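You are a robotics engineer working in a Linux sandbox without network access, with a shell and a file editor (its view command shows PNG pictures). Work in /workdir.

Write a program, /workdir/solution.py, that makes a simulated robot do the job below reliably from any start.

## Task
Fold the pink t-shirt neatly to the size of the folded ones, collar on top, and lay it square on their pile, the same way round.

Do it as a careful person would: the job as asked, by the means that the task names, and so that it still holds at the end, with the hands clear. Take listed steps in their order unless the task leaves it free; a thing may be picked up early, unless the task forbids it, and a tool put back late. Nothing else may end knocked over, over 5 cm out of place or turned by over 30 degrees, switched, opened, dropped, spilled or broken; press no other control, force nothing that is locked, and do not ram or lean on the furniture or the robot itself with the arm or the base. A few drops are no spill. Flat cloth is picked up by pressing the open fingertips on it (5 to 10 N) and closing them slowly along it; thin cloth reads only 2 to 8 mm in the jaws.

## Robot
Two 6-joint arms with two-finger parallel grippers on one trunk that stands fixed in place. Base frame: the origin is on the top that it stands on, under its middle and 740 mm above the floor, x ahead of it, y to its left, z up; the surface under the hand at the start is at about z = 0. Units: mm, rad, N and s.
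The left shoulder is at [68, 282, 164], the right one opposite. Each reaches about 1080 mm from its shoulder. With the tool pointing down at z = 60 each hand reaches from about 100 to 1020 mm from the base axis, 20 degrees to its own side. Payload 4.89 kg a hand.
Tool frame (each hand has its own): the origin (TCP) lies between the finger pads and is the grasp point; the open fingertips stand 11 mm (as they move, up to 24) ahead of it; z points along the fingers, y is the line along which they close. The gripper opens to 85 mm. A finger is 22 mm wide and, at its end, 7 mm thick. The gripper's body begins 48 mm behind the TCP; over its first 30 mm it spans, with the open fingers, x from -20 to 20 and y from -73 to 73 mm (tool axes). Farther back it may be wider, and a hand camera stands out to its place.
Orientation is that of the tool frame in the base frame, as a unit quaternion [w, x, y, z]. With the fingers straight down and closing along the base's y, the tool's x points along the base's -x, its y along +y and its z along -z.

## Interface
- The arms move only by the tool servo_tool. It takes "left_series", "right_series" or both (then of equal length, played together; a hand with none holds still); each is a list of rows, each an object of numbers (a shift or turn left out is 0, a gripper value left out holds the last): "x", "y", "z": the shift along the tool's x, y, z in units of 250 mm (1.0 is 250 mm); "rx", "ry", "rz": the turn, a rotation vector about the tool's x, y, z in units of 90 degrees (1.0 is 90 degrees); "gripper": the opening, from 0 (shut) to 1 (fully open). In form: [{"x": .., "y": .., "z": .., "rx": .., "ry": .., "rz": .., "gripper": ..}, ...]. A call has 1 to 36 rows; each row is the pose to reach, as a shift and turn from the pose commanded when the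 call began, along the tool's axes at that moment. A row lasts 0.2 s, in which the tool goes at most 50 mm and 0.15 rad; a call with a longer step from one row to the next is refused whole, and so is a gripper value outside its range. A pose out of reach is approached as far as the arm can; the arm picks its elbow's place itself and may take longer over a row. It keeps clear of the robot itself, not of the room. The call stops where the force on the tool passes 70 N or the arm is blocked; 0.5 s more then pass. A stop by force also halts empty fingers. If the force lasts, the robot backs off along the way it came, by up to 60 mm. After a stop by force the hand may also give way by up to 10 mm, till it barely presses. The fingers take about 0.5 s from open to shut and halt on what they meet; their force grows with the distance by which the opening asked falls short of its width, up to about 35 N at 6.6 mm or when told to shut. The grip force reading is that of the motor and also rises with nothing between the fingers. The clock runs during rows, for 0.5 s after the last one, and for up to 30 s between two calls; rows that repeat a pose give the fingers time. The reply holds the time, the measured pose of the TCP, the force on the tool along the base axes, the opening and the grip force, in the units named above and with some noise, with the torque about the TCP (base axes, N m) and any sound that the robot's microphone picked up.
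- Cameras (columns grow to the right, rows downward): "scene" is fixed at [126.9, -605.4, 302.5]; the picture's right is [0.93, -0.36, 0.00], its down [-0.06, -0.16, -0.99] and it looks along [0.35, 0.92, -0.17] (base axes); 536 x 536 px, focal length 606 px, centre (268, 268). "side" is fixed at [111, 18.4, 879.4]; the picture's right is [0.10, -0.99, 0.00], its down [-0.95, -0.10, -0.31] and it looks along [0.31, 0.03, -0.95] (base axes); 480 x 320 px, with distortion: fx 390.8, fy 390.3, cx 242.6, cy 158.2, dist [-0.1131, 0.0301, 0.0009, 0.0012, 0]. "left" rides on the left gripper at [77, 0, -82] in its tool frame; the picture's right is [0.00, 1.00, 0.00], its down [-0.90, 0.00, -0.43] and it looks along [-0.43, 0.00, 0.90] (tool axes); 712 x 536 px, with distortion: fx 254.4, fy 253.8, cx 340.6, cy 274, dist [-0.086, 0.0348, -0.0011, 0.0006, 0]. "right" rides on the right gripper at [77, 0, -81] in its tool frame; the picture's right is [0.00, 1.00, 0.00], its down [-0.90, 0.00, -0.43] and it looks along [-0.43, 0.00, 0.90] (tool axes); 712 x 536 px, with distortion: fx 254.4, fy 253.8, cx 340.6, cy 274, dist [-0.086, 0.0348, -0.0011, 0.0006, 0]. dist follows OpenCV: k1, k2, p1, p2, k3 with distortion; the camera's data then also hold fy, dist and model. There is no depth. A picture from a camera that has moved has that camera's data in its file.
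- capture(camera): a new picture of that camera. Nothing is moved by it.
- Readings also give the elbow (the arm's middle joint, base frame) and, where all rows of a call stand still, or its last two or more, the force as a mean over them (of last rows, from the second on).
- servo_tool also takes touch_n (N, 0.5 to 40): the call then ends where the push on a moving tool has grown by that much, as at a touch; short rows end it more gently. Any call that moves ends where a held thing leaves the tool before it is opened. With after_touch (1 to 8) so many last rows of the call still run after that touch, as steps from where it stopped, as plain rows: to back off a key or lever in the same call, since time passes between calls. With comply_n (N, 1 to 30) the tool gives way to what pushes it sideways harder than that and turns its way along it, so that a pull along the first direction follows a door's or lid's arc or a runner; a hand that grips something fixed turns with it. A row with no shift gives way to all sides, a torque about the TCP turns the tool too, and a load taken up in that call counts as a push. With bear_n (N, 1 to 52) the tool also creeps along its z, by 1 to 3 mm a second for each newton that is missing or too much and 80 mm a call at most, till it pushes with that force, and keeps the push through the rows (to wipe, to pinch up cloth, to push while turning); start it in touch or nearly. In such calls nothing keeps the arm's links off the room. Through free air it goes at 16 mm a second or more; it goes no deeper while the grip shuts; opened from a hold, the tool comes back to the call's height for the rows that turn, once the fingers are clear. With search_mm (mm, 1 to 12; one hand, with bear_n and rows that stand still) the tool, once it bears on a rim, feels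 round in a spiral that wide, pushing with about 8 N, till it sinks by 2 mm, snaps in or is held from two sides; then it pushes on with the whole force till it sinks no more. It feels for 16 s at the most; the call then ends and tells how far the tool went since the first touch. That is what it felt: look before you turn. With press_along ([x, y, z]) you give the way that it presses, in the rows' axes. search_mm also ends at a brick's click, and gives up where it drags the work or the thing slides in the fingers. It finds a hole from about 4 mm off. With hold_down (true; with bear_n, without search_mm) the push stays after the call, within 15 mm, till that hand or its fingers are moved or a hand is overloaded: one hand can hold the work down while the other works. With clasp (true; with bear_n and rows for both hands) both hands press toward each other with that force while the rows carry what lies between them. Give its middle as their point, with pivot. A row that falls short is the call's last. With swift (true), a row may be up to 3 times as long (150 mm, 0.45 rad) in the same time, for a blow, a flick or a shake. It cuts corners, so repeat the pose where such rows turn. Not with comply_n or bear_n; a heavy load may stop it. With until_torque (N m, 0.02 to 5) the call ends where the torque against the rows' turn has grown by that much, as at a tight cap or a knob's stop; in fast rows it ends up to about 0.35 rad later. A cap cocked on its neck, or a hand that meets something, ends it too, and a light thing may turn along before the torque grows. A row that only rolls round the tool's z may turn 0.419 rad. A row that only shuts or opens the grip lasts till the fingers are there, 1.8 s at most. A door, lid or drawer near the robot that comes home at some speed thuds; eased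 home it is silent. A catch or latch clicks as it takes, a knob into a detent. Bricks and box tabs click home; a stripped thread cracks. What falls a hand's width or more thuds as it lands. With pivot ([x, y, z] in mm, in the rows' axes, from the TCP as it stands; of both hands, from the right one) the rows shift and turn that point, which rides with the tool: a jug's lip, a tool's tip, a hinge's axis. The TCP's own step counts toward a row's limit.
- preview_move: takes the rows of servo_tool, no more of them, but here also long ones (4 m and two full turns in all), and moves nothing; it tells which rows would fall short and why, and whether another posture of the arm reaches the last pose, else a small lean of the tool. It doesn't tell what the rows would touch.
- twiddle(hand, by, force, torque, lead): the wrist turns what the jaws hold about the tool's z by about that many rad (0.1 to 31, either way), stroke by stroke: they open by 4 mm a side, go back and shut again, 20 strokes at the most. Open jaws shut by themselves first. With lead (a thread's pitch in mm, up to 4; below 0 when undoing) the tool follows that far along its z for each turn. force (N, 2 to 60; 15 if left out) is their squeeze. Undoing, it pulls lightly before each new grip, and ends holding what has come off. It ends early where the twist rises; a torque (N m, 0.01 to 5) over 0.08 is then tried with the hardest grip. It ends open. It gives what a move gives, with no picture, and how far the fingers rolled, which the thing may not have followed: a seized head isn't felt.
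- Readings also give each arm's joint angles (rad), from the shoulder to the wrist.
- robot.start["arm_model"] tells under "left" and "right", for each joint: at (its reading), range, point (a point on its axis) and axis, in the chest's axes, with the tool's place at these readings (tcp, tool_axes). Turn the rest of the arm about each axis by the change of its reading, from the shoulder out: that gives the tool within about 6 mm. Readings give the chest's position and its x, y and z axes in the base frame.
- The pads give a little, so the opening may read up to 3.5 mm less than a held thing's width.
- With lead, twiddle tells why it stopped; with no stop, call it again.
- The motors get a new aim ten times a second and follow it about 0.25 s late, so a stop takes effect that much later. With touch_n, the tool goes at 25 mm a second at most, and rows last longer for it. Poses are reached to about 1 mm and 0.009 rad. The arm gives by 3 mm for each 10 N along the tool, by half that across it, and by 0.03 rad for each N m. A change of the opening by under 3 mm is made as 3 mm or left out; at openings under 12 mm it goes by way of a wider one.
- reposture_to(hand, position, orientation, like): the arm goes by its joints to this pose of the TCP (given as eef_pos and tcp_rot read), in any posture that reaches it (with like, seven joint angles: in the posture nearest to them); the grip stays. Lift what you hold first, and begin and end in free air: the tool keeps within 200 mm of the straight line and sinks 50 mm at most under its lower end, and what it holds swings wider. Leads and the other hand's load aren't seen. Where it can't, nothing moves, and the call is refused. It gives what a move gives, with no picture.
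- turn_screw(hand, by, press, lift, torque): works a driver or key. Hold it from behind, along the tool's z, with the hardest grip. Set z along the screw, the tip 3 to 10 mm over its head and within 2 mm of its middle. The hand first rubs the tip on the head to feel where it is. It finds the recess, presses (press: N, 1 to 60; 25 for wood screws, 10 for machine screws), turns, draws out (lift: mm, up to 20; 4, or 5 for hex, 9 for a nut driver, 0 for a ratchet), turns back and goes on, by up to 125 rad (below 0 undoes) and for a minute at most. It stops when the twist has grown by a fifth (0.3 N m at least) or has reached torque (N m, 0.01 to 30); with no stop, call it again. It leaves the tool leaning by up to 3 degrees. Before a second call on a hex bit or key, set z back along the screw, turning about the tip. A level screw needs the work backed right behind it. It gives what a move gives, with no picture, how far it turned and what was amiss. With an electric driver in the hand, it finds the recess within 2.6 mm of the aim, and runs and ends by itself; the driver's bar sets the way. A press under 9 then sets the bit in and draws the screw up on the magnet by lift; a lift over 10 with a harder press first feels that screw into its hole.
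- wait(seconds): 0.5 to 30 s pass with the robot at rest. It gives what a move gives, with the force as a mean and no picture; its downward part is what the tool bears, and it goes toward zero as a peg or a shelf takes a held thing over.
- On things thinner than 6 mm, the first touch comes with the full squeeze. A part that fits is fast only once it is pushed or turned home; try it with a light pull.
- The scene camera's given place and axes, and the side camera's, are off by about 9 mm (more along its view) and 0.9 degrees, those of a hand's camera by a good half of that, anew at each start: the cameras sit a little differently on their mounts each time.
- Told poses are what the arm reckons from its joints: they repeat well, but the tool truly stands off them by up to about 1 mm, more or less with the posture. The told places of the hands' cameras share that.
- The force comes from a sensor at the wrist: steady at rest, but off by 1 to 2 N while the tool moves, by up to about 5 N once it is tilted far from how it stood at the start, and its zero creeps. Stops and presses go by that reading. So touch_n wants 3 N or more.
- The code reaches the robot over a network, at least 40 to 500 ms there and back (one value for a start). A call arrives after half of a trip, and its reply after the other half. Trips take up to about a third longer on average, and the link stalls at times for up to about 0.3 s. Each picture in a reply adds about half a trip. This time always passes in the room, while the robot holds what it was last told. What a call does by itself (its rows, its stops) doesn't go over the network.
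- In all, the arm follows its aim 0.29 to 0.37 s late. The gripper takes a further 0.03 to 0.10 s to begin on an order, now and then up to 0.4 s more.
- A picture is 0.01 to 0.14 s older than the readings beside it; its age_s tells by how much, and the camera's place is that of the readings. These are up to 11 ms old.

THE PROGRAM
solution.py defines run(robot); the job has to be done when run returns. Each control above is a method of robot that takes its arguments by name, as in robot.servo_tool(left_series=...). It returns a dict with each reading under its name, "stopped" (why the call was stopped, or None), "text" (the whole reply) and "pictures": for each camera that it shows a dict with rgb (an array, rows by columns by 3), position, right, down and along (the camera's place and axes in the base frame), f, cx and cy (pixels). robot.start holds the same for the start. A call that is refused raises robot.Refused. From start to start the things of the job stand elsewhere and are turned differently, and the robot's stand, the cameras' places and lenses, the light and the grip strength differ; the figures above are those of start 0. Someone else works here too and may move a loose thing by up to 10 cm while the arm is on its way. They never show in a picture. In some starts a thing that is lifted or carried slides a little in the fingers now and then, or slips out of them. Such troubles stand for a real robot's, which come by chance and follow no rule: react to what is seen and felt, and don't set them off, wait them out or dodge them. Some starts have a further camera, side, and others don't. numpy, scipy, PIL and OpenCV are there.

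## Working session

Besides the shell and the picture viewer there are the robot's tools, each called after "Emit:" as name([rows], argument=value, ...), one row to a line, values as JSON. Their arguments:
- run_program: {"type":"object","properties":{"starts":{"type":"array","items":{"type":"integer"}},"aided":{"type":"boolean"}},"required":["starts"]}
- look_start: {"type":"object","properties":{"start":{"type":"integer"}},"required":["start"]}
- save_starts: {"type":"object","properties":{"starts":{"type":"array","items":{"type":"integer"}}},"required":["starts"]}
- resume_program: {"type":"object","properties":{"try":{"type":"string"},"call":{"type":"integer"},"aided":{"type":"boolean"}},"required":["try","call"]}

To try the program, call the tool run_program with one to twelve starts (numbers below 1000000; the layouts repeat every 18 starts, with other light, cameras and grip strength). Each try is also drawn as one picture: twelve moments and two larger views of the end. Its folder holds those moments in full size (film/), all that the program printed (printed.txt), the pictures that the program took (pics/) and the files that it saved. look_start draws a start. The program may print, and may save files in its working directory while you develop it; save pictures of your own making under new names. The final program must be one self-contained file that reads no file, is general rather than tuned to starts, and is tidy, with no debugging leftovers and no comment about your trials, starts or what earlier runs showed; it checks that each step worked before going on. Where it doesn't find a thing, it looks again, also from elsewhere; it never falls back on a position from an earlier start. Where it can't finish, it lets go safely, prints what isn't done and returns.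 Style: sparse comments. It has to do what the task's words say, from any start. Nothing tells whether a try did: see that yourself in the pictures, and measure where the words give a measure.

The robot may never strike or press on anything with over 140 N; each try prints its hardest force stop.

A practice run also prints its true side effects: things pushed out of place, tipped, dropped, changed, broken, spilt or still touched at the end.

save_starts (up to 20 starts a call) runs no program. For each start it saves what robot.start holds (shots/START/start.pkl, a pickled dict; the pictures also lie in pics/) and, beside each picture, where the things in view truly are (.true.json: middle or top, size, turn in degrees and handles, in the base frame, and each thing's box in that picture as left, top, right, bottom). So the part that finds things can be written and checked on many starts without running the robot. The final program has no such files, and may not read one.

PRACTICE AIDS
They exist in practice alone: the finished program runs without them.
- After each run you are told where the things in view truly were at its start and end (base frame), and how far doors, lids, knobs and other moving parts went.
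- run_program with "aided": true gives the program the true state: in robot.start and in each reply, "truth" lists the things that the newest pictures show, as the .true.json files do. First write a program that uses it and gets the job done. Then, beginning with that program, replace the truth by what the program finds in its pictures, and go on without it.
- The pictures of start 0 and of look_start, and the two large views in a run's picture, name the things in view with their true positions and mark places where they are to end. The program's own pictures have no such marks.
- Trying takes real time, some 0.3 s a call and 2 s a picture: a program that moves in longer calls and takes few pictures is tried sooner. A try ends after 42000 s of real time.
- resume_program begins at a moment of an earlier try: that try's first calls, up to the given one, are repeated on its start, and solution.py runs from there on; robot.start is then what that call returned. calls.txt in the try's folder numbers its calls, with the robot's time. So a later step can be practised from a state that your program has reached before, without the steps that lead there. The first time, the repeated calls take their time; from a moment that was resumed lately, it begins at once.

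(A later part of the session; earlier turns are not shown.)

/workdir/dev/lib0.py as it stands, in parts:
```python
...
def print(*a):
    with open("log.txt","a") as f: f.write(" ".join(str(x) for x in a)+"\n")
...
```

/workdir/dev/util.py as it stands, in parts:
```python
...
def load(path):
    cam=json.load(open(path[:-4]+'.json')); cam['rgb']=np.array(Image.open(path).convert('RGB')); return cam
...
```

View /workdir/view/a.png

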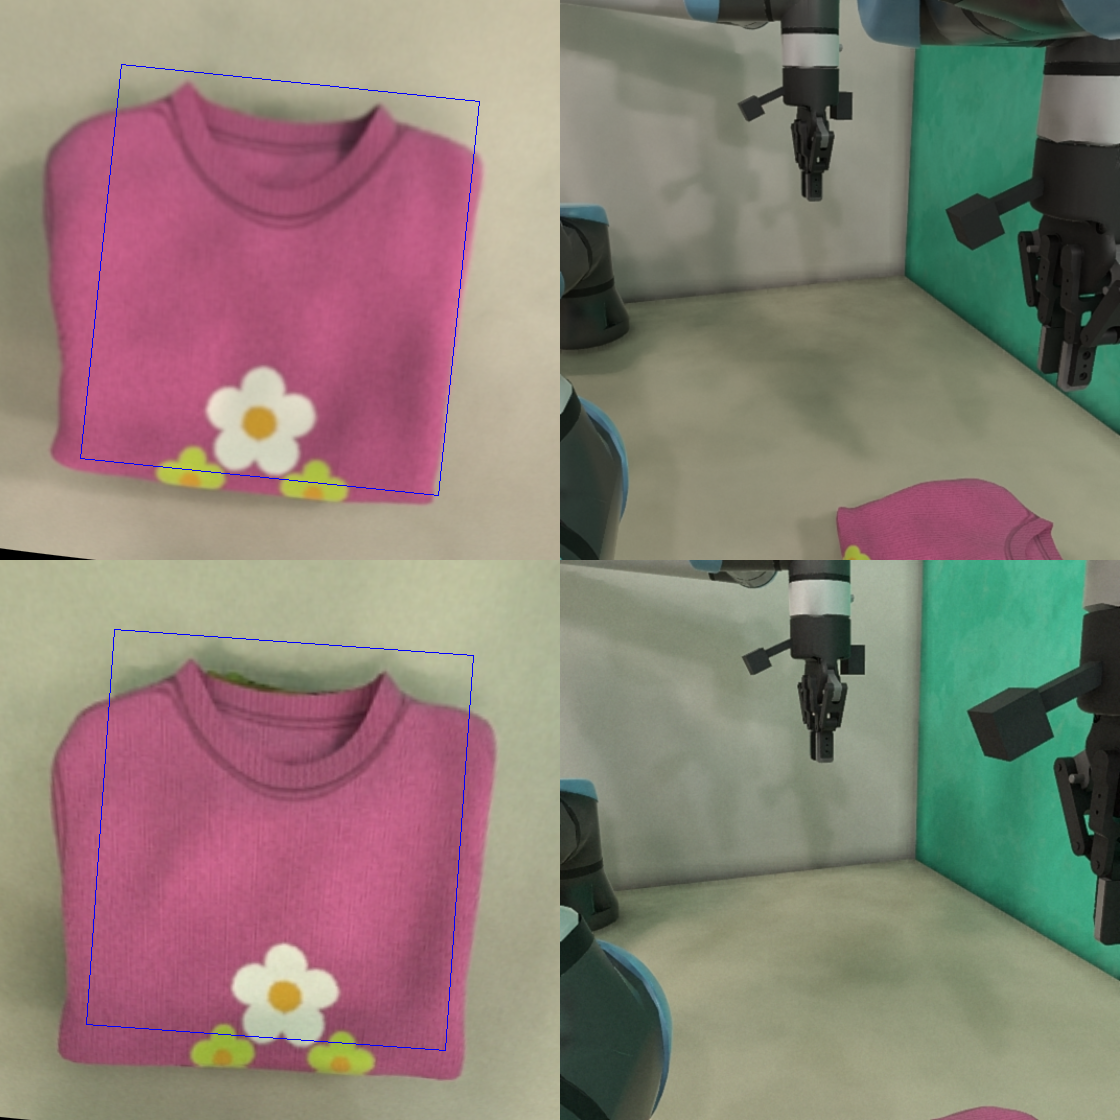

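```bash
cd /workdir && ls -la . dev runs && cat dev/lib0.py dev/e4.py
```

```text
.:
total 40
drwxr-xr-x  8 agent agent 4096 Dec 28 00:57 .
drwxr-xr-x 22 root  root  4096 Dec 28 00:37 ..
drwxr-xr-x  2 agent agent 4096 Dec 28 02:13 dev
drwxr-xr-x  2 agent agent 4096 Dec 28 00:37 pics
drwxr-xr-x 19 agent agent 4096 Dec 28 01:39 runs
drwxr-xr-x 20 agent agent 4096 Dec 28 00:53 shots
-rw-r--r--  1 agent agent 7653 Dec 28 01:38 solution.py
drwxr-xr-x  3 agent agent 4096 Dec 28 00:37 start0
drwxr-xr-x  2 agent agent 4096 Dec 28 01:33 view

dev:
total 56
drwxr-xr-x 2 agent agent 4096 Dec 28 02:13 .
drwxr-xr-x 8 agent agent 4096 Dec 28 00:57 ..
-rw-r--r-- 1 agent agent 1555 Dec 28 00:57 e1.py
-rw-r--r-- 1 agent agent 3223 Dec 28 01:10 e2.py
-rw-r--r-- 1 agent agent 1132 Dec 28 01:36 e3.py
-rw-r--r-- 1 agent agent 4506 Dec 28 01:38 e4.py
-rw-r--r-- 1 agent agent 2256 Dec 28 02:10 kin.py
-rw-r--r-- 1 agent agent 3147 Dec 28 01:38 lib0.py
-rw-r--r-- 1 agent agent  539 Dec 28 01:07 sheet.py
-rw-r--r-- 1 agent agent 1270 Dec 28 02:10 t1.py
-rw-r--r-- 1 agent agent 1186 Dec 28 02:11 t2.py
-rw-r--r-- 1 agent agent 1351 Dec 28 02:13 t3.py
-rw-r--r-- 1 agent agent 1442 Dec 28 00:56 util.py

runs:
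total 76
drwxr-xr-x 19 agent agent 4096 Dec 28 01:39 .
drwxr-xr-x  8 agent agent 4096 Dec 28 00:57 ..
drwxr-xr-x  3 agent agent 4096 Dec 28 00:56 002_start9
drwxr-xr-x  4 agent agent 4096 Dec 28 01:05 003_start5
drwxr-xr-x  4 agent agent 4096 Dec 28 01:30 004_start0
drwxr-xr-x  4 agent agent 4096 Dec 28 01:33 004_start15
drwxr-xr-x  4 agent agent 4096 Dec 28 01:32 004_start5
drwxr-xr-x  4 agent agent 4096 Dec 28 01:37 005_start1
drwxr-xr-x  4 agent agent 4096 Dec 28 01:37 005_start11
drwxr-xr-x  4 agent agent 4096 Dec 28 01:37 005_start12
drwxr-xr-x  4 agent agent 4096 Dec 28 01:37 005_start13
drwxr-xr-x  4 agent agent 4096 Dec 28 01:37 005_start7
drwxr-xr-x  4 agent agent 4096 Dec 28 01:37 005_start9
drwxr-xr-x  4 agent agent 4096 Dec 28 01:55 006_start0
drwxr-xr-x  4 agent agent 4096 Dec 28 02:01 006_start10
drwxr-xr-x  4 agent agent 4096 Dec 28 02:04 006_start15
drwxr-xr-x  4 agent agent 4096 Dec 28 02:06 006_start2
drwxr-xr-x  4 agent agent 4096 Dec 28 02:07 006_start6
drwxr-xr-x  4 agent agent 4096 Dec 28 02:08 006_start8
import numpy as np, time
from scipy.spatial.transform import Rotation as Rot

HANDS=("left","right")
def print(*a):
    with open("log.txt","a") as f: f.write(" ".join(str(x) for x in a)+"\n")
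def down(yaw=0.0):
    return Rot.from_euler("z",yaw)*Rot.from_quat([0,1,0,0])

class Rig:
    def __init__(s,robot):
        s.robot=robot; s.take(robot.start)
        s.cmd={h:(s.pos(h),s.rot(h)) for h in HANDS}
        s.grip={h:s.last[h+"_grip_width"] for h in HANDS}
    def take(s,r):
        if "left_eef_pos" in r: s.last=r
        return r
    def pos(s,h): return np.array(s.last[h+"_eef_pos"],float)
    def rot(s,h):
        w,x,y,z=s.last[h+"_tcp_rot"]; return Rot.from_quat([x,y,z,w])
    def rows(s,h,poses):
        p0,r0=s.cmd[h]; out=[]
        for p,r,g in poses:
            d=r0.inv().apply(np.asarray(p,float)-p0)/250; v=(r0.inv()*r).as_rotvec()/(np.pi/2)
            row=dict(x=d[0],y=d[1],z=d[2],rx=v[0],ry=v[1],rz=v[2])
            if g is not None: row["gripper"]=min(1,max(0,g/85))
            out.append({k:float(a) for k,a in row.items()})
        return out
    def play(s,plans,tag="",**kw):
        n=len(next(iter(plans.values())))
        for i in range(0,n,36):
            part={h:p[i:i+36] for h,p in plans.items()}
            t0=time.time()
            r=s.take(s.robot.servo_tool(**{h+"_series":s.rows(h,p) for h,p in part.items()},**kw))
            for h,p in part.items():
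                if r["stopped"] or kw: s.cmd[h]=(s.pos(h),s.rot(h))
                else: s.cmd[h]=(np.array(p[-1][0],float),p[-1][1])
            print(tag,"t",r["t"],"real",round(time.time()-t0),"stop",r["stopped"],*[(h,r[h+"_eef_pos"],r[h+"_contact_force"],r[h+"_grip_width"],r[h+"_grasp_force"]) for h in part], list(r.get("pictures",{})))
            extra=[l for l in r["text"].split("\n") if not l.startswith(("t:","left_","right_","chest","left joints","right joints"))]
            if extra: print("   ",extra)
            if r["stopped"]: break
        return r
    def go(s,step=45,tag="",grip=None,**targets):
        n=1
        for h,(p,r) in targets.items():
            p0,r0=s.cmd[h]
            n=max(n,np.linalg.norm(np.asarray(p)-p0)/step,(r0.inv()*r).magnitude()/0.14)
        n=int(np.ceil(n)); plans={}
        for h,(p,r) in targets.items():
            p0,r0=s.cmd[h]; v=(r0.inv()*r).as_rotvec()
            plans[h]=[(p0+(np.asarray(p)-p0)*k/n,r0*Rot.from_rotvec(v*k/n),grip) for k in range(1,n+1)]
        return s.play(plans,tag)
    def snap(s,*cams):
        return [s.robot.capture(camera=c) for c in cams]

def ease(n):
    t=np.arange(1,n+1)/n
    return t*t*(3-2*t)
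def truth(r,name):
    return [x for x in r.get("truth",[]) if x["name"].startswith(name)]
class Frame:
    def __init__(s,o,a):
        s.o=np.array(o[:2],float); s.a=a; s.U=np.array([np.cos(a),np.sin(a)]); s.V=np.array([-s.U[1],s.U[0]])
    def __call__(s,u,v,z): return np.r_[s.o+u*s.U+v*s.V,z]
def polyline(keys,step):
    keys=np.array(keys,float); d=np.r_[0,np.cumsum(np.linalg.norm(np.diff(keys[:,:3],axis=0),axis=1))]
    n=max(2,int(np.ceil(d[-1]/step*1.5)))
    return np.array([np.interp(ease(n)*d[-1],d,k) for k in keys.T]).T
def run(robot):
    g=Rig(robot)
    t=truth(robot.start,"pink")[0]
    key=round(t["centre"][0]),round(t["centre"][1])
    var={(366,58):dict(h=175,tilt=.6,mode=2,v=72,op2=40,t2=0),      #2
         (387,77):dict(h=185,tilt=.6,mode=2,v=50,op2=40,t2=0),      #6
         (375,35):dict(h=195,tilt=.6,mode=2,v=72,op2=55,t2=-.3),      #10
         (378,42):dict(h=180,tilt=.8,mode=1,v=0,op2=40,t2=-.5),     #0
         (347,38):dict(h=185,tilt=.4,mode=1,v=0,op2=60,t2=-.4),     #15
         (421,97):dict(h=180,tilt=.6,mode=3,v=72,op2=40,t2=-.3),      #8
         }[key]
    print(var)
    pile=max(truth(robot.start,"folded"),key=lambda x:x["centre"][2])
    c=np.array(t["own_corners"])[:,:2]; hem=(c[0]+c[1])/2; U=np.array(t["neck"][:2])-hem
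    F=Frame(hem,np.arctan2(U[1],U[0])); op=36
    def pinch(op,hands=HANDS):
        g.play({h:[(*g.cmd[h],op)]*4 for h in hands},tag="bear",bear_n=7)
        gr=list(np.linspace(op,8,7)[1:])+[0,0]
        g.play({h:[(g.cmd[h][0]+[0,0,.2*(k+1)],g.cmd[h][1],x) for k,x in enumerate(gr)] for h in hands},tag="pinch",bear_n=7)
    def both(path,half,yaws,tiltaxis,tag):
        plans={h:[] for h in yaws}
        for x,y,z,a,tl in path:
            f=Frame((x,y),a)
            for h in yaws:
                sg=1 if h=="left" else -1
                R=Rot.from_euler("z",a)*Rot.from_rotvec(np.array(tiltaxis)*tl)*down(yaws[h])
                tip=f(sg*half[0],sg*half[1],z)
                plans[h].append((tip-R.apply([0,0,24]),R,0))
        return g.play(plans,tag)
    def release(op=20,hands=HANDS):
        plans={}
        for h in hands:
            p,R=g.cmd[h]; back=-R.apply([0,0,1])
            plans[h]=[(p+back*d,R,op) for d in (.5,1,2,4,12,30,60,90)]
        g.play(plans,"release")
    g.go(left=(F(345,-89,100),down(F.a)),right=(F(25,-89,100),down(F.a)),grip=op,tag="in")
    g.go(left=(F(345,-89,30),down(F.a)),right=(F(25,-89,30),down(F.a)),step=35,tag="above")
    pinch(op)
    S=Frame((190,60),0.0)
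    yaws=dict(left=0,right=0); half=(161,0); ax=(1,0,0)
    tl=var["tilt"]; j=op/2; h=var["h"]
    top=S(185,-70,325); rev=S(185,-40+h,h)
    both(polyline([[*F(185,-89,4),F.a,0],[*F(185,-82,40),F.a,0],[*F(185,-20,200),F.a,0],[*top,S.a,0]],45),half,yaws,ax,"lift")
    both(polyline([[*top,0,0],[*S(185,-55,295),0,0],[*rev,0,0]],40),half,yaws,ax,"S1")
    g.snap("right")
    both(polyline([[*rev,0,0],[*(rev-[0,40,0]),0,0],[*S(185,-90+j,16),0,tl]],35),half,yaws,ax,"S2")
    release()
    g.go(left=(S(300,200,300),down(-.5)),right=(S(110,0,330),down(0)),tag="look")
    r=g.snap("right","scene")
    t=truth(r[0],"pink")[0]; print(t)
    ys=[c[1] for c in t["corners"] if c[0]<300]
    S=Frame((190,np.mean(ys)),0.0)
    op=var["op2"]; j=op/2; v=var["v"]; tl=var["t2"]
    yaws=dict(left=-np.pi/2,right=np.pi/2)
    if var["mode"]==1:
        yaws=dict(right=np.pi/2)
        g.go(left=(S(300,250,300),down(0)),right=(S(190,0,130),down(np.pi/2)),grip=op,tag="in2")
        g.go(right=(S(190,0,34),down(np.pi/2)),step=35,tag="above2")
    else:
        g.go(left=(S(190,v,130),down(-np.pi/2)),right=(S(190,-v,130),down(np.pi/2)),grip=op,tag="in2")
        g.go(left=(S(190,v,34),down(-np.pi/2)),right=(S(190,-v,34),down(np.pi/2)),step=35,tag="above2")
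    pinch(op,list(yaws))
    Pf=Frame(pile["centre"],np.radians(pile["yaw"]+90)); ax=(0,-1,0); half=(0,v)
    off=110 if var["mode"]==3 else 0
    top=Pf(115+off*.5,0,235)
    both(polyline([[*S(190,0,8),0,0],[*S(200,0,50),0,0],[*S(290,0,240),0,0]],40),half,yaws,ax,"lift2")
    g.snap("scene","right")
    both(polyline([[*S(290,0,240),0,0],[*top,Pf.a,0]],45),half,yaws,ax,"carry")
    if off:
        both(polyline([[*top,Pf.a,0],[*Pf(165,0,170),Pf.a,0],[*Pf(off-100+j,0,58),Pf.a,0]],35),half,yaws,ax,"lay")
        release(hands=list(yaws))
        g.go(left=(np.array([400,150,300]),down(0)),right=(Pf(30,0,260),down(Pf.a+1.5)),tag="look",grip=op)
        g.snap("right")
        g.go(right=(Pf(off-100+30,0,80),down(Pf.a+np.pi/2)),tag="above3")
        pinch(op,["right"]); yaws=dict(right=np.pi/2); half=(0,0)
        both(polyline([[*Pf(off-70,0,48),Pf.a,0],[*Pf(off-80,0,65),Pf.a,0],[*Pf(-60,0,65),Pf.a,tl],[*Pf(-70,0,55),Pf.a,tl]],25),half,yaws,ax,"drag")
    else:
        both(polyline([[*top,Pf.a,0],[*Pf(100,0,205),Pf.a,0],[*Pf(-100+j*.7,0,58),Pf.a,tl]],35),half,yaws,ax,"lay")
    g.snap("right")
    release(hands=list(yaws))
    g.go(left=(np.array([400,150,300]),down(0)),right=(Pf(50,0,260),down(Pf.a)),tag="look")
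    r=g.snap("right","scene")
    print(truth(r[0],"pink"))
```

```bash
cd /workdir && cat dev/util.py dev/kin.py dev/t2.py dev/sheet.py
```

```text
import numpy as np, cv2, pickle, json
from PIL import Image
def project(cam,P):
    P=np.asarray(P,float)-np.asarray(cam['position'])
    z=P@np.asarray(cam['along']); x=P@np.asarray(cam['right'])/z; y=P@np.asarray(cam['down'])/z
    if 'dist' in cam:
        k1,k2,p1,p2,k3=cam['dist']; r=x*x+y*y; g=1+k1*r+k2*r*r+k3*r**3
        x,y=x*g+2*p1*x*y+p2*(r+2*x*x), y*g+p1*(r+2*y*y)+2*p2*x*y
    u=cam['f']*x+cam['cx']; v=cam.get('fy',cam['f'])*y+cam['cy']
    u=np.where(z>1,u,-1e4)
    return np.stack([u,v],-1)
def ortho(cam,z=0,x=(-100,850),y=(-750,750),s=1.5):
    xs=np.arange(x[1],x[0],-s); ys=np.arange(y[1],y[0],-s)
    X,Y=np.meshgrid(xs,ys,indexing='ij')
    uv=project(cam,np.stack([X,Y,np.full_like(X,z)],-1)).astype(np.float32)
    return cv2.remap(cam['rgb'],uv[...,0],uv[...,1],cv2.INTER_LINEAR)
def grid(im,x=(-100,850),y=(-750,750),s=1.5,step=100):
    im=im.copy()
    for a in range(int(np.ceil(x[0]/step))*step,x[1],step):
        r=int((x[1]-a)/s); cv2.line(im,(0,r),(im.shape[1],r),(255,255,255),1); cv2.putText(im,str(a),(2,r-2),0,.4,(255,255,0),1)
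    for a in range(int(np.ceil(y[0]/step))*step,y[1],step):
        c=int((y[1]-a)/s); cv2.line(im,(c,0),(c,im.shape[0]),(255,255,255),1); cv2.putText(im,str(a),(c+2,12),0,.4,(255,255,0),1)
    return im
def load(path):
    cam=json.load(open(path[:-4]+'.json')); cam['rgb']=np.array(Image.open(path).convert('RGB')); return cam
def save(p,im): cv2.imwrite(p,im[...,::-1])
import numpy as np
from scipy.spatial.transform import Rotation as Rot
def down(yaw=0.0): return Rot.from_euler("z",yaw)*Rot.from_quat([0,1,0,0])
def arm(h,p,R,flip=1):
    s=1 if h=="left" else -1
    B=np.array([60,420*s,164.]); M=R.as_matrix(); X,Y,Z=M.T
    W=p-242*Z; d=W-B; D=np.hypot(d[0],d[1])
    if D<135: return None
    phi=np.arctan2(d[1],d[0])+s*np.arcsin(134/D)
    e=np.array([np.cos(phi),np.sin(phi),0]); n=s*np.array([np.sin(phi),-np.cos(phi),0]); up=np.array([0,0,1.])
    a=s*np.cross(n,Z)*flip; a/=np.linalg.norm(a)
    P5=W-100*a; r=(P5-B)@e; z=P5[2]-164; L=np.hypot(r,z)
    if L>816 or L<120: return None
    el=np.arctan2(z,r)+np.arccos((425**2+L*L-392**2)/(850*L))
    E=B+425*(np.cos(el)*e+np.sin(el)*up)
    P4=P5-127*n; ua=(E-B)/425; fa=(P4-(E+7*n))/392
    caps={"base":(B-[0,0,164],B+[0,0,20],62),"sh":(B+38*n,B+158*n,60),"upper":(B+138*n,B+138*n+400*ua,50),
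      "elbow":(E+27*n,E+147*n,55),"fore":(E+7*n+10*fa,P4,38),"w1":(P4-20*n,P5,40),"w2":(P5-10*a,W+10*a,40),
      "w3":(W-20*Z,p-95*Z,40),"cam":(p+77*X-82*Z,p+60*X-100*Z,22),"box":(p-35*X-125*Z,p-35*X-145*Z,22),
      "knuck":(p-60*Z-40*Y,p-60*Z+40*Y,20),"fing":(p-50*Z,p+12*Z,14)}
    return dict(caps=caps,phi=phi,el=el,E=E,L=L)
def segd(p1,q1,p2,q2):
    d1=q1-p1; d2=q2-p2; r=p1-p2; a=d1@d1; e=d2@d2; f=d2@r; c=d1@r; b=d1@d2; den=a*e-b*b
    s=np.clip((b*f-c*e)/den,0,1) if den>1e-6 else 0
    t=(b*s+f)/e
    if t<0: t=0; s=np.clip(-c/a,0,1)
    elif t>1: t=1; s=np.clip((b-c)/a,0,1)
    return np.linalg.norm(p1+d1*s-p2-d2*t)
def cd(a,b): return segd(a[0],a[1],b[0],b[1])-a[2]-b[2]
def selfc(A):
    c=A["caps"]
    return min((cd(c[i],c[j]),i,j) for i in ("base","sh","upper") for j in ("w1","w2","w3","cam","box","knuck","fing"))
def cross(A,B):
    return min((cd(a,b),i,j) for i,a in A["caps"].items() for j,b in B["caps"].items())
def extent(A,ax,sg=1):
    return max((max(sg*c[0][ax],sg*c[1][ax])+c[2],k) for k,c in A["caps"].items() if k!="base")
PILES={0:(280,-343,4),1:(266,-321,-16),2:(402,-329,-6),3:(426,-355,-18),4:(196,-200,37),5:(472,-341,-13),6:(353,-317,11),7:(251,-269,-5),8:(343,-367,0),9:(365,-399,-30),10:(352,-380,-4),11:(282,-391,35),12:(267,-283,-7),13:(258,-242,-22),14:(264,-293,6),15:(310,-401,0),16:(326,-349,15),17:(382,-413,36)}
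from kin import *
def pose(x,y,a,s,fw,lat,u=-78,v=73,z=60,cam=None):
    U=np.array([np.cos(a),np.sin(a),0]); V=np.array([-U[1],U[0],0])
    R=Rot.from_euler("z",a)*Rot.from_euler("y",fw)*Rot.from_euler("x",-lat)*down(-(cam or s)*np.pi/2)
    tip=np.array([x,y,z])+u*U+s*v*V
    return tip-R.apply([0,0,24]),R
if __name__=="__main__":
  for k,(x,y,a) in PILES.items():
    a=np.radians(a); c=[]
    Ls={};Rs={}
    grid=[(fw,lat) for fw in np.arange(0,1.01,.1) for lat in np.arange(-.4,.91,.1)]
    for fw,lat in sorted(grid,key=lambda g:np.hypot(*g)):
        R=arm("right",*pose(x,y,a,-1,fw,lat))
        if R is None: continue
        s=selfc(R)
        if s[0]<36: continue
        best=None
        for dl in (0,.1,.2,-.1,-.2):
            L=arm("left",*pose(x,y,a,1,fw,lat+dl))
            if L is None: continue
            RR=dict(caps={k:(v[0],v[1],v[2]+(20 if k in("sh","base","upper") else 0)) for k,v in R["caps"].items()})
            cc=cross(L,RR)
            if cc[0]>15: best=(round(dl,1),round(cc[0]),cc[1:]); break
        if best: c.append((round(fw,1),round(lat,1),round(s[0]),best))
        if len(c)>1: break
    print(k,PILES[k],str(c).replace("np.float64",""))
import sys,cv2,numpy as np,glob
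# sheet.py out cols height files...
out,cols,h=sys.argv[1],int(sys.argv[2]),int(sys.argv[3])
ims=[]
for f in sys.argv[4:]:
    im=cv2.imread(f); im=cv2.resize(im,(int(im.shape[1]*h/im.shape[0]),h),interpolation=cv2.INTER_CUBIC)
    cv2.putText(im,'/'.join(f.split('/')[-3::2])[:-4],(3,14),0,.45,(0,255,255),1); ims.append(im)
rows=[np.hstack(ims[i:i+cols]) for i in range(0,len(ims),cols)]
W=max(r.shape[1] for r in rows)
cv2.imwrite(out,np.vstack([np.pad(r,((0,0),(0,W-r.shape[1]),(0,0))) for r in rows]))
```

```bash
cd /workdir && cat dev/t3.py; ls runs/006_start2 runs/006_start2/pics runs/006_start2/film; cat runs/006_start2/log.txt | cut -c1-330; cat runs/006_start2/printed.txt | tail -30; ls shots/0 shots/0/pics; cat shots/0/pics/*right.true.json
```

```text
from util import *
from scipy.spatial.transform import Rotation as Rot
for i in range(18):
    d=pickle.load(open(f'../shots/{i}/start.pkl','rb')); o=[]
    for h in ("left","right"):
        w,x,y,z=d[h+"_tcp_rot"]; R=Rot.from_quat([x,y,z,w]); c=d["pictures"][h]
        o+=[np.round(R.inv().apply(c["position"]-d[h+"_eef_pos"])),np.round(R.inv().apply(c["along"]),2)]
    print(i,*o)
def hit(c,u,v,y=0):
    r=np.array(c['along'])+(u-c['cx'])/c['f']*np.array(c['right'])+(v-c['cy'])/c['f']*np.array(c['down'])
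    p=np.array(c['position']); return np.round(p+r*(y-p[1])/r[1])
c=pickle.load(open('../shots/9/start.pkl','rb'))['pictures']['scene']
for uv in [(3,200),(55,325),(112,325),(112,347),(102,380),(75,410)]: print(uv,hit(c,*uv))
ims=[]
for s,(x,y,a) in {2:(402,-329,-6),10:(352,-380,-4)}.items():
    c=load(f'../runs/006_start{s}/pics/033_right.png'); X=(x-140,x+140);Y=(y-140,y+140)
    im=ortho(c,55,X,Y,.5); a=np.radians(a); U=np.array([np.cos(a),np.sin(a)]);V=np.array([-U[1],U[0]])
    P=np.array([[x,y]+u*U+v*V for u,v in [(99,90),(99,-90),(-99,-90),(-99,90)]])
    cv2.polylines(im,[np.int32(np.c_[(Y[1]-P[:,1])*2,(X[1]-P[:,0])*2])],True,(0,0,255),1); ims.append(im)
    ims.append(cv2.resize(load(f'../runs/006_start{s}/pics/034_scene.png')['rgb'],(560,560)))
save('../view/a.png',np.vstack([np.hstack(ims[:2]),np.hstack(ims[2:])]))
runs/006_start2:
calls.txt
film
film.png
log.txt
pics
printed.txt
solution.py

runs/006_start2/film:
00_0s.png
01_6s.png
02_13s.png
03_20s.png
04_26s.png
05_29s.png
06_44s.png
07_47s.png
08_55s.png
09_61s.png
10_61s.png
11_61s.png

runs/006_start2/pics:
000_left.json
000_left.png
000_right.json
000_right.png
000_scene.json
000_scene.png
000_side.json
000_side.png
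010_right.json
010_right.png
015_right.json
015_right.png
016_scene.json
016_scene.png
024_scene.json
024_scene.png
025_right.json
025_right.png
029_right.json
029_right.png
033_right.json
033_right.png
034_scene.json
034_scene.png
{'h': 175, 'tilt': 0.6, 'mode': 2, 'v': 72, 'op2': 40, 't2': 0}
in t 2.8 real 6 stop None ('left', [517.5, -9.3, 99.4], [0.0, 0.0, 0.5], 36.9, 0.1) ('right', [201.2, -57.4, 99.8], [0.6, -0.2, 0.2], 36.0, 0.1) []
above t 4.1 real 9 stop None ('left', [518.1, -9.5, 30.1], [0.0, 0.2, 0.3], 36.3, 0.1) ('right', [201.5, -57.2, 30.5], [0.8, -0.6, 0.0], 36.0, 0.0) []
bear t 5.8 real 38 stop None ('left', [518.2, -9.4, 25.2], [-1.9, 1.3, 8.9], 36.9, 1.2) ('right', [201.3, -56.8, 24.9], [-1.2, -1.6, 9.9], 36.3, 0.9) []
pinch t 13.5 real 324 stop None ('left', [517.9, -9.2, 26.7], [-0.4, -1.4, 5.1], 6.5, 3.2) ('right', [201.2, -57.3, 26.7], [0.9, -0.2, 3.5], 3.7, 22.6) []
lift t 16.8 real 111 stop None ('left', [534.2, -10.3, 346.4], [-0.4, 0.0, -0.4], 3.1, 25.6) ('right', [215.1, -9.9, 347.0], [0.3, -0.6, -0.6], 3.7, 23.2) []
S1 t 19.6 real 80 stop None ('left', [536.3, 194.8, 197.2], [-0.6, -0.2, -0.2], 3.1, 25.5) ('right', [213.9, 195.0, 197.1], [1.3, -0.4, -0.2], 3.7, 23.3) []
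S2 t 23.2 real 111 stop None ('left', [535.4, -25.5, 34.1], [-1.8, 1.3, -1.5], 3.1, 25.8) ('right', [213.9, -25.5, 34.3], [-0.7, -0.4, 0.3], 3.1, 23.1) []
release t 26.0 real 50 stop None ('left', [535.2, -76.7, 107.6], [-1.4, 1.1, -1.7], 20.1, 0.2) ('right', [213.3, -76.2, 107.4], [-0.3, -0.4, -0.3], 20.5, 0.1) []
look t 28.7 real 6 stop None ('left', [489.7, 259.3, 297.9], [-0.1, 0.0, 0.2], 20.1, 0.1) ('right', [299.9, 59.9, 327.9], [0.5, -0.2, -1.2], 20.5, 0.2) []
{'name': 'pink t-shirt', 'centre': [393.0, 65.0, 7.0], 'corners': [[556.0, 156.0, 9.0], [189.0, 153.0, 5.0], [192.0, -28.0, 13.0], [557.0, -28.0, 7.0]], 'top_z': 23.0, 'own_corners': [[191.0, 107.0, 2.0], [191.0, 22.0, 1.0], [493.0, 98.0, 5.0], [487.0, 32.0, 1.0]], 'lies_open': 0.59, 'neck': [570.0, 67.0, 2.0]}
in2 t 32.7 real 7 stop None ('left', [379.9, 135.4, 127.2], [-0.1, 0.2, 0.1], 40.0, 0.1) ('right', [380.5, -9.6, 127.5], [0.5, 0.0, -0.1], 40.3, 0.0) []
above2 t 34.2 real 13 stop None ('left', [380.0, 135.0, 31.6], [0.3, -0.1, 1.0], 40.0, 0.0) ('right', [379.8, -9.4, 31.8], [0.7, -0.2, 0.2], 40.3, 0.1) []
bear t 35.9 real 52 stop None ('left', [380.0, 134.9, 28.5], [-0.1, -0.8, 2.3], 40.0, 0.1) ('right', [380.0, -9.5, 26.4], [-0.4, -1.2, 7.3], 40.9, 0.4) []
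pinch t 44.0 real 387 stop None ('left', [380.5, 134.6, 28.9], [-1.0, 0.4, 6.5], 8.1, 7.6) ('right', [380.3, -9.0, 28.3], [-0.5, 1.0, 6.7], 8.4, 7.6) []
lift2 t 46.8 real 111 stop None ('left', [480.2, 133.9, 261.2], [-0.5, 0.1, -0.5], 7.8, 6.1) ('right', [479.7, -10.8, 260.3], [0.4, 0.3, -0.5], 8.1, 6.2) []
carry t 51.1 real 120 stop None ('left', [522.9, -269.5, 255.2], [0.1, -0.1, -0.4], 7.8, 6.5) ('right', [508.5, -414.1, 254.5], [0.3, 0.2, -0.2], 8.1, 6.1) []
lay t 54.5 real 103 stop None ('left', [323.5, -247.6, 79.2], [0.9, -0.3, 1.3], 7.8, 6.6) ('right', [308.9, -392.7, 78.2], [1.1, 0.5, 1.1], 8.1, 6.4) []
release t 57.5 real 56 stop None ('left', [323.3, -247.7, 168.7], [-0.3, 0.2, 0.1], 20.1, 0.1) ('right', [307.8, -392.2, 168.2], [0.0, -0.1, -0.7], 20.1, 0.1) []
look t 60.8 real 6 stop None ('left', [400.2, 150.0, 297.3], [-0.1, -0.1, 0.0], 19.5, 0.0) ('right', [451.4, -335.0, 255.3], [0.0, -0.2, -0.5], 20.1, 0.0) []
[{'name': 'pink t-shirt', 'centre': [390.0, -321.0, 52.0], 'corners': [[319.0, -222.0, 61.0], [292.0, -410.0, 56.0], [463.0, -435.0, 56.0], [475.0, -222.0, 50.0]], 'top_z': 76.0, 'own_corners': [[486.0, -250.0, 43.0], [469.0, -392.0, 49.0], [433.0, -317.0, 52.0], [448.0, -313.0, 46.0]], 'lies_open': 0.32, 'neck': [488.0, -335.0,
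shots/0:
pics
start.pkl

shots/0/pics:
000_left.json
000_left.png
000_left.true.json
000_right.json
000_right.png
000_right.true.json
000_scene.json
000_scene.png
000_scene.true.json
000_side.json
000_side.png
000_side.true.json
{"time_s": 0.0, "things": [{"name": "pink t-shirt", "centre": [378.0, 42.0, 2.0], "corners": [[438.0, 286.0, 3.0], [150.0, 155.0, 2.0], [201.0, -141.0, 2.0], [516.0, -168.0, 3.0]], "top_z": 9.0, "own_corners": [[150.0, 155.0, 2.0], [201.0, -141.0, 2.0], [516.0, -168.0, 3.0], [438.0, 286.0, 3.0]], "lies_open": 1.0, "neck": [555.0, 72.0, 2.0], "box": [295, -97, 755, 237]}, {"name": "folded t-shirt", "centre": [280.0, -343.0, 30.0], "size": [180.0, 199.0, 20.0], "yaw": -86.0, "tilt": 0, "foot_top_z": [20.0, 41.0], "box": [-80, -99, 201, 55]}, {"name": "folded t-shirt", "centre": [287.0, -348.0, 10.0], "size": [180.0, 199.0, 20.0], "yaw": -88.0, "tilt": 0, "foot_top_z": [-2.0, 22.0], "box": [9, -28, 207, 67]}]}
```

```bash
cd /workdir && ls runs/*/ | head -80; ls runs/005_start1/pics; python -c "
import pickle
s=pickle.load(open('shots/0/start.pkl','rb'))
print(s.keys()); print(s['arm_model']); print({k:{a:b for a,b in v.items() if a!='rgb'} for k,v in s['pictures'].items()})
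"
```

```text
runs/002_start9/:
pics

runs/003_start5/:
calls.txt
film
film.png
pics
printed.txt
solution.py

runs/004_start0/:
calls.txt
film
film.png
pics
printed.txt
solution.py

runs/004_start15/:
calls.txt
film
film.png
pics
printed.txt
solution.py

runs/004_start5/:
calls.txt
film
film.png
pics
printed.txt
solution.py

runs/005_start1/:
calls.txt
film
film.png
pics
printed.txt
solution.py

runs/005_start11/:
calls.txt
film
film.png
pics
printed.txt
solution.py

runs/005_start12/:
calls.txt
film
film.png
pics
printed.txt
solution.py

runs/005_start13/:
calls.txt
film
film.png
pics
printed.txt
solution.py

runs/005_start7/:
calls.txt
film
film.png
pics
printed.txt
solution.py

runs/005_start9/:
calls.txt
film
film.png
pics
000_left.json
000_left.png
000_right.json
000_right.png
000_scene.json
000_scene.png
000_side.json
000_side.png
002_left.json
002_left.png
003_right.json
003_right.png
006_left.json
006_left.png
007_right.json
007_right.png
dict_keys(['stopped', 'text', 't', 'left_eef_pos', 'left_tcp_rot', 'left_contact_force', 'left_ft_torque', 'left_grip_width', 'left_grasp_force', 'left_joint angles', 'left_elbow', 'right_eef_pos', 'right_tcp_rot', 'right_contact_force', 'right_ft_torque', 'right_grip_width', 'right_grasp_force', 'right_joint angles', 'right_elbow', 'chest position', 'chest axes', 'pictures', 'arm_model'])
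{'left': {'at': [-0.0555, -0.17942, 0.0, 2.02633, 1.84795, 1.5708, -0.05585], 'range': [[-2.96706, 2.96706], [-1.65806, 1.95477], [0.0, 0.0], [0.03491, 2.86234], [-1.15192, 4.76475], [-2.96706, 2.96706], [-3.05433, 3.05433]], 'point': [[60.0, 420.0, 0.0], [67.7, 282.2, 0.0], [67.7, 282.2, 0.0], [-15.4, 408.8, 418.2], [361.2, 429.7, 311.4], [368.3, 302.9, 311.4], [468.2, 308.5, 211.5]], 'axis': [[0.0, 0.0, -1.0], [-0.0556, 0.9985, 0.0], [0.0, 0.0, 0.0], [-0.0556, 0.9985, 0.0], [0.0556, -0.9985, 0.0], [0.9985, 0.0556, 0.0011], [-0.0011, -0.0001, 1.0]], 'slides': [False, False, False, False, False, False, False], 'tcp': [468.4, 308.5, 69.4], 'tool_axes': [[-1.0, 0.0003, -0.0011], [0.0003, 1.0, 0.0001], [0.0011, 0.0001, -1.0]]}, 'right': {'at': [0.31678, 0.17331, 0.0, 1.59558, 1.76941, 1.5701, 0.3173], 'range': [[-2.96706, 2.96706], [-1.65806, 1.95477], [0.0, 0.0], [0.03491, 2.86234], [-1.15192, 4.76475], [-2.96706, 2.96706], [-3.05433, 3.05433]], 'point': [[60.0, -420.0, 0.0], [17.0, -288.9, 0.0], [17.0, -288.9, 0.0], [127.4, -390.5, 418.7], [492.6, -270.8, 341.6], [453.1, -150.1, 341.6], [548.1, -118.9, 241.6]], 'axis': [[0.0, 0.0, 1.0], [-0.3116, 0.9502, 0.0], [0.0, 0.0, 0.0], [-0.3116, 0.9502, 0.0], [0.3116, -0.9502, 0.0], [-0.9502, -0.3116, -0.0006], [0.0004, 0.0008, -1.0]], 'slides': [False, False, False, False, False, False, False], 'tcp': [548.2, -118.7, 99.6], 'tool_axes': [[-1.0, 0.0004, -0.0004], [0.0004, 1.0, 0.0008], [0.0004, 0.0008, -1.0]]}}
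{'scene': {'position': array([ 126.9, -605.4,  302.5]), 'right': array([ 0.933, -0.36 ,  0.   ]), 'down': array([-0.0608, -0.1577, -0.9856]), 'along': array([ 0.3548,  0.9195, -0.169 ]), 'f': 605.6, 'cx': 268.0, 'cy': 268.0, 'age_s': 0.026}, 'right': {'position': array([ 471.9, -118.2,  345.4]), 'right': array([0.0015, 1.    , 0.0015]), 'down': array([ 0.9034, -0.002 ,  0.4289]), 'along': array([ 4.289e-01,  8.000e-04, -9.034e-01]), 'f': 254.4, 'cx': 340.6, 'cy': 274.0, 'fy': 253.8, 'dist': array([-0.086 ,  0.0348, -0.0011,  0.0006,  0.    ]), 'model': 'radial', 'age_s': 0.053}, 'left': {'position': array([391.5, 305.8, 314.7]), 'right': array([0.0012, 1.    , 0.001 ]), 'down': array([ 0.9033, -0.0015,  0.429 ]), 'along': array([ 4.290e-01,  4.000e-04, -9.033e-01]), 'f': 254.4, 'cx': 340.6, 'cy': 274.0, 'fy': 253.8, 'dist': array([-0.086 ,  0.0348, -0.0011,  0.0006,  0.    ]), 'model': 'radial', 'age_s': 0.057}, 'side': {'position': array([111. ,  18.4, 879.4]), 'right': array([ 0.1041, -0.9946,  0.    ]), 'down': array([-0.9459, -0.099 , -0.3091]), 'along': array([ 0.3074,  0.0322, -0.951 ]), 'f': 390.8, 'cx': 242.6, 'cy': 158.2, 'fy': 390.3, 'dist': array([-0.1131,  0.0301,  0.0009,  0.0012,  0.    ]), 'model': 'radial', 'age_s': 0.024}}
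```

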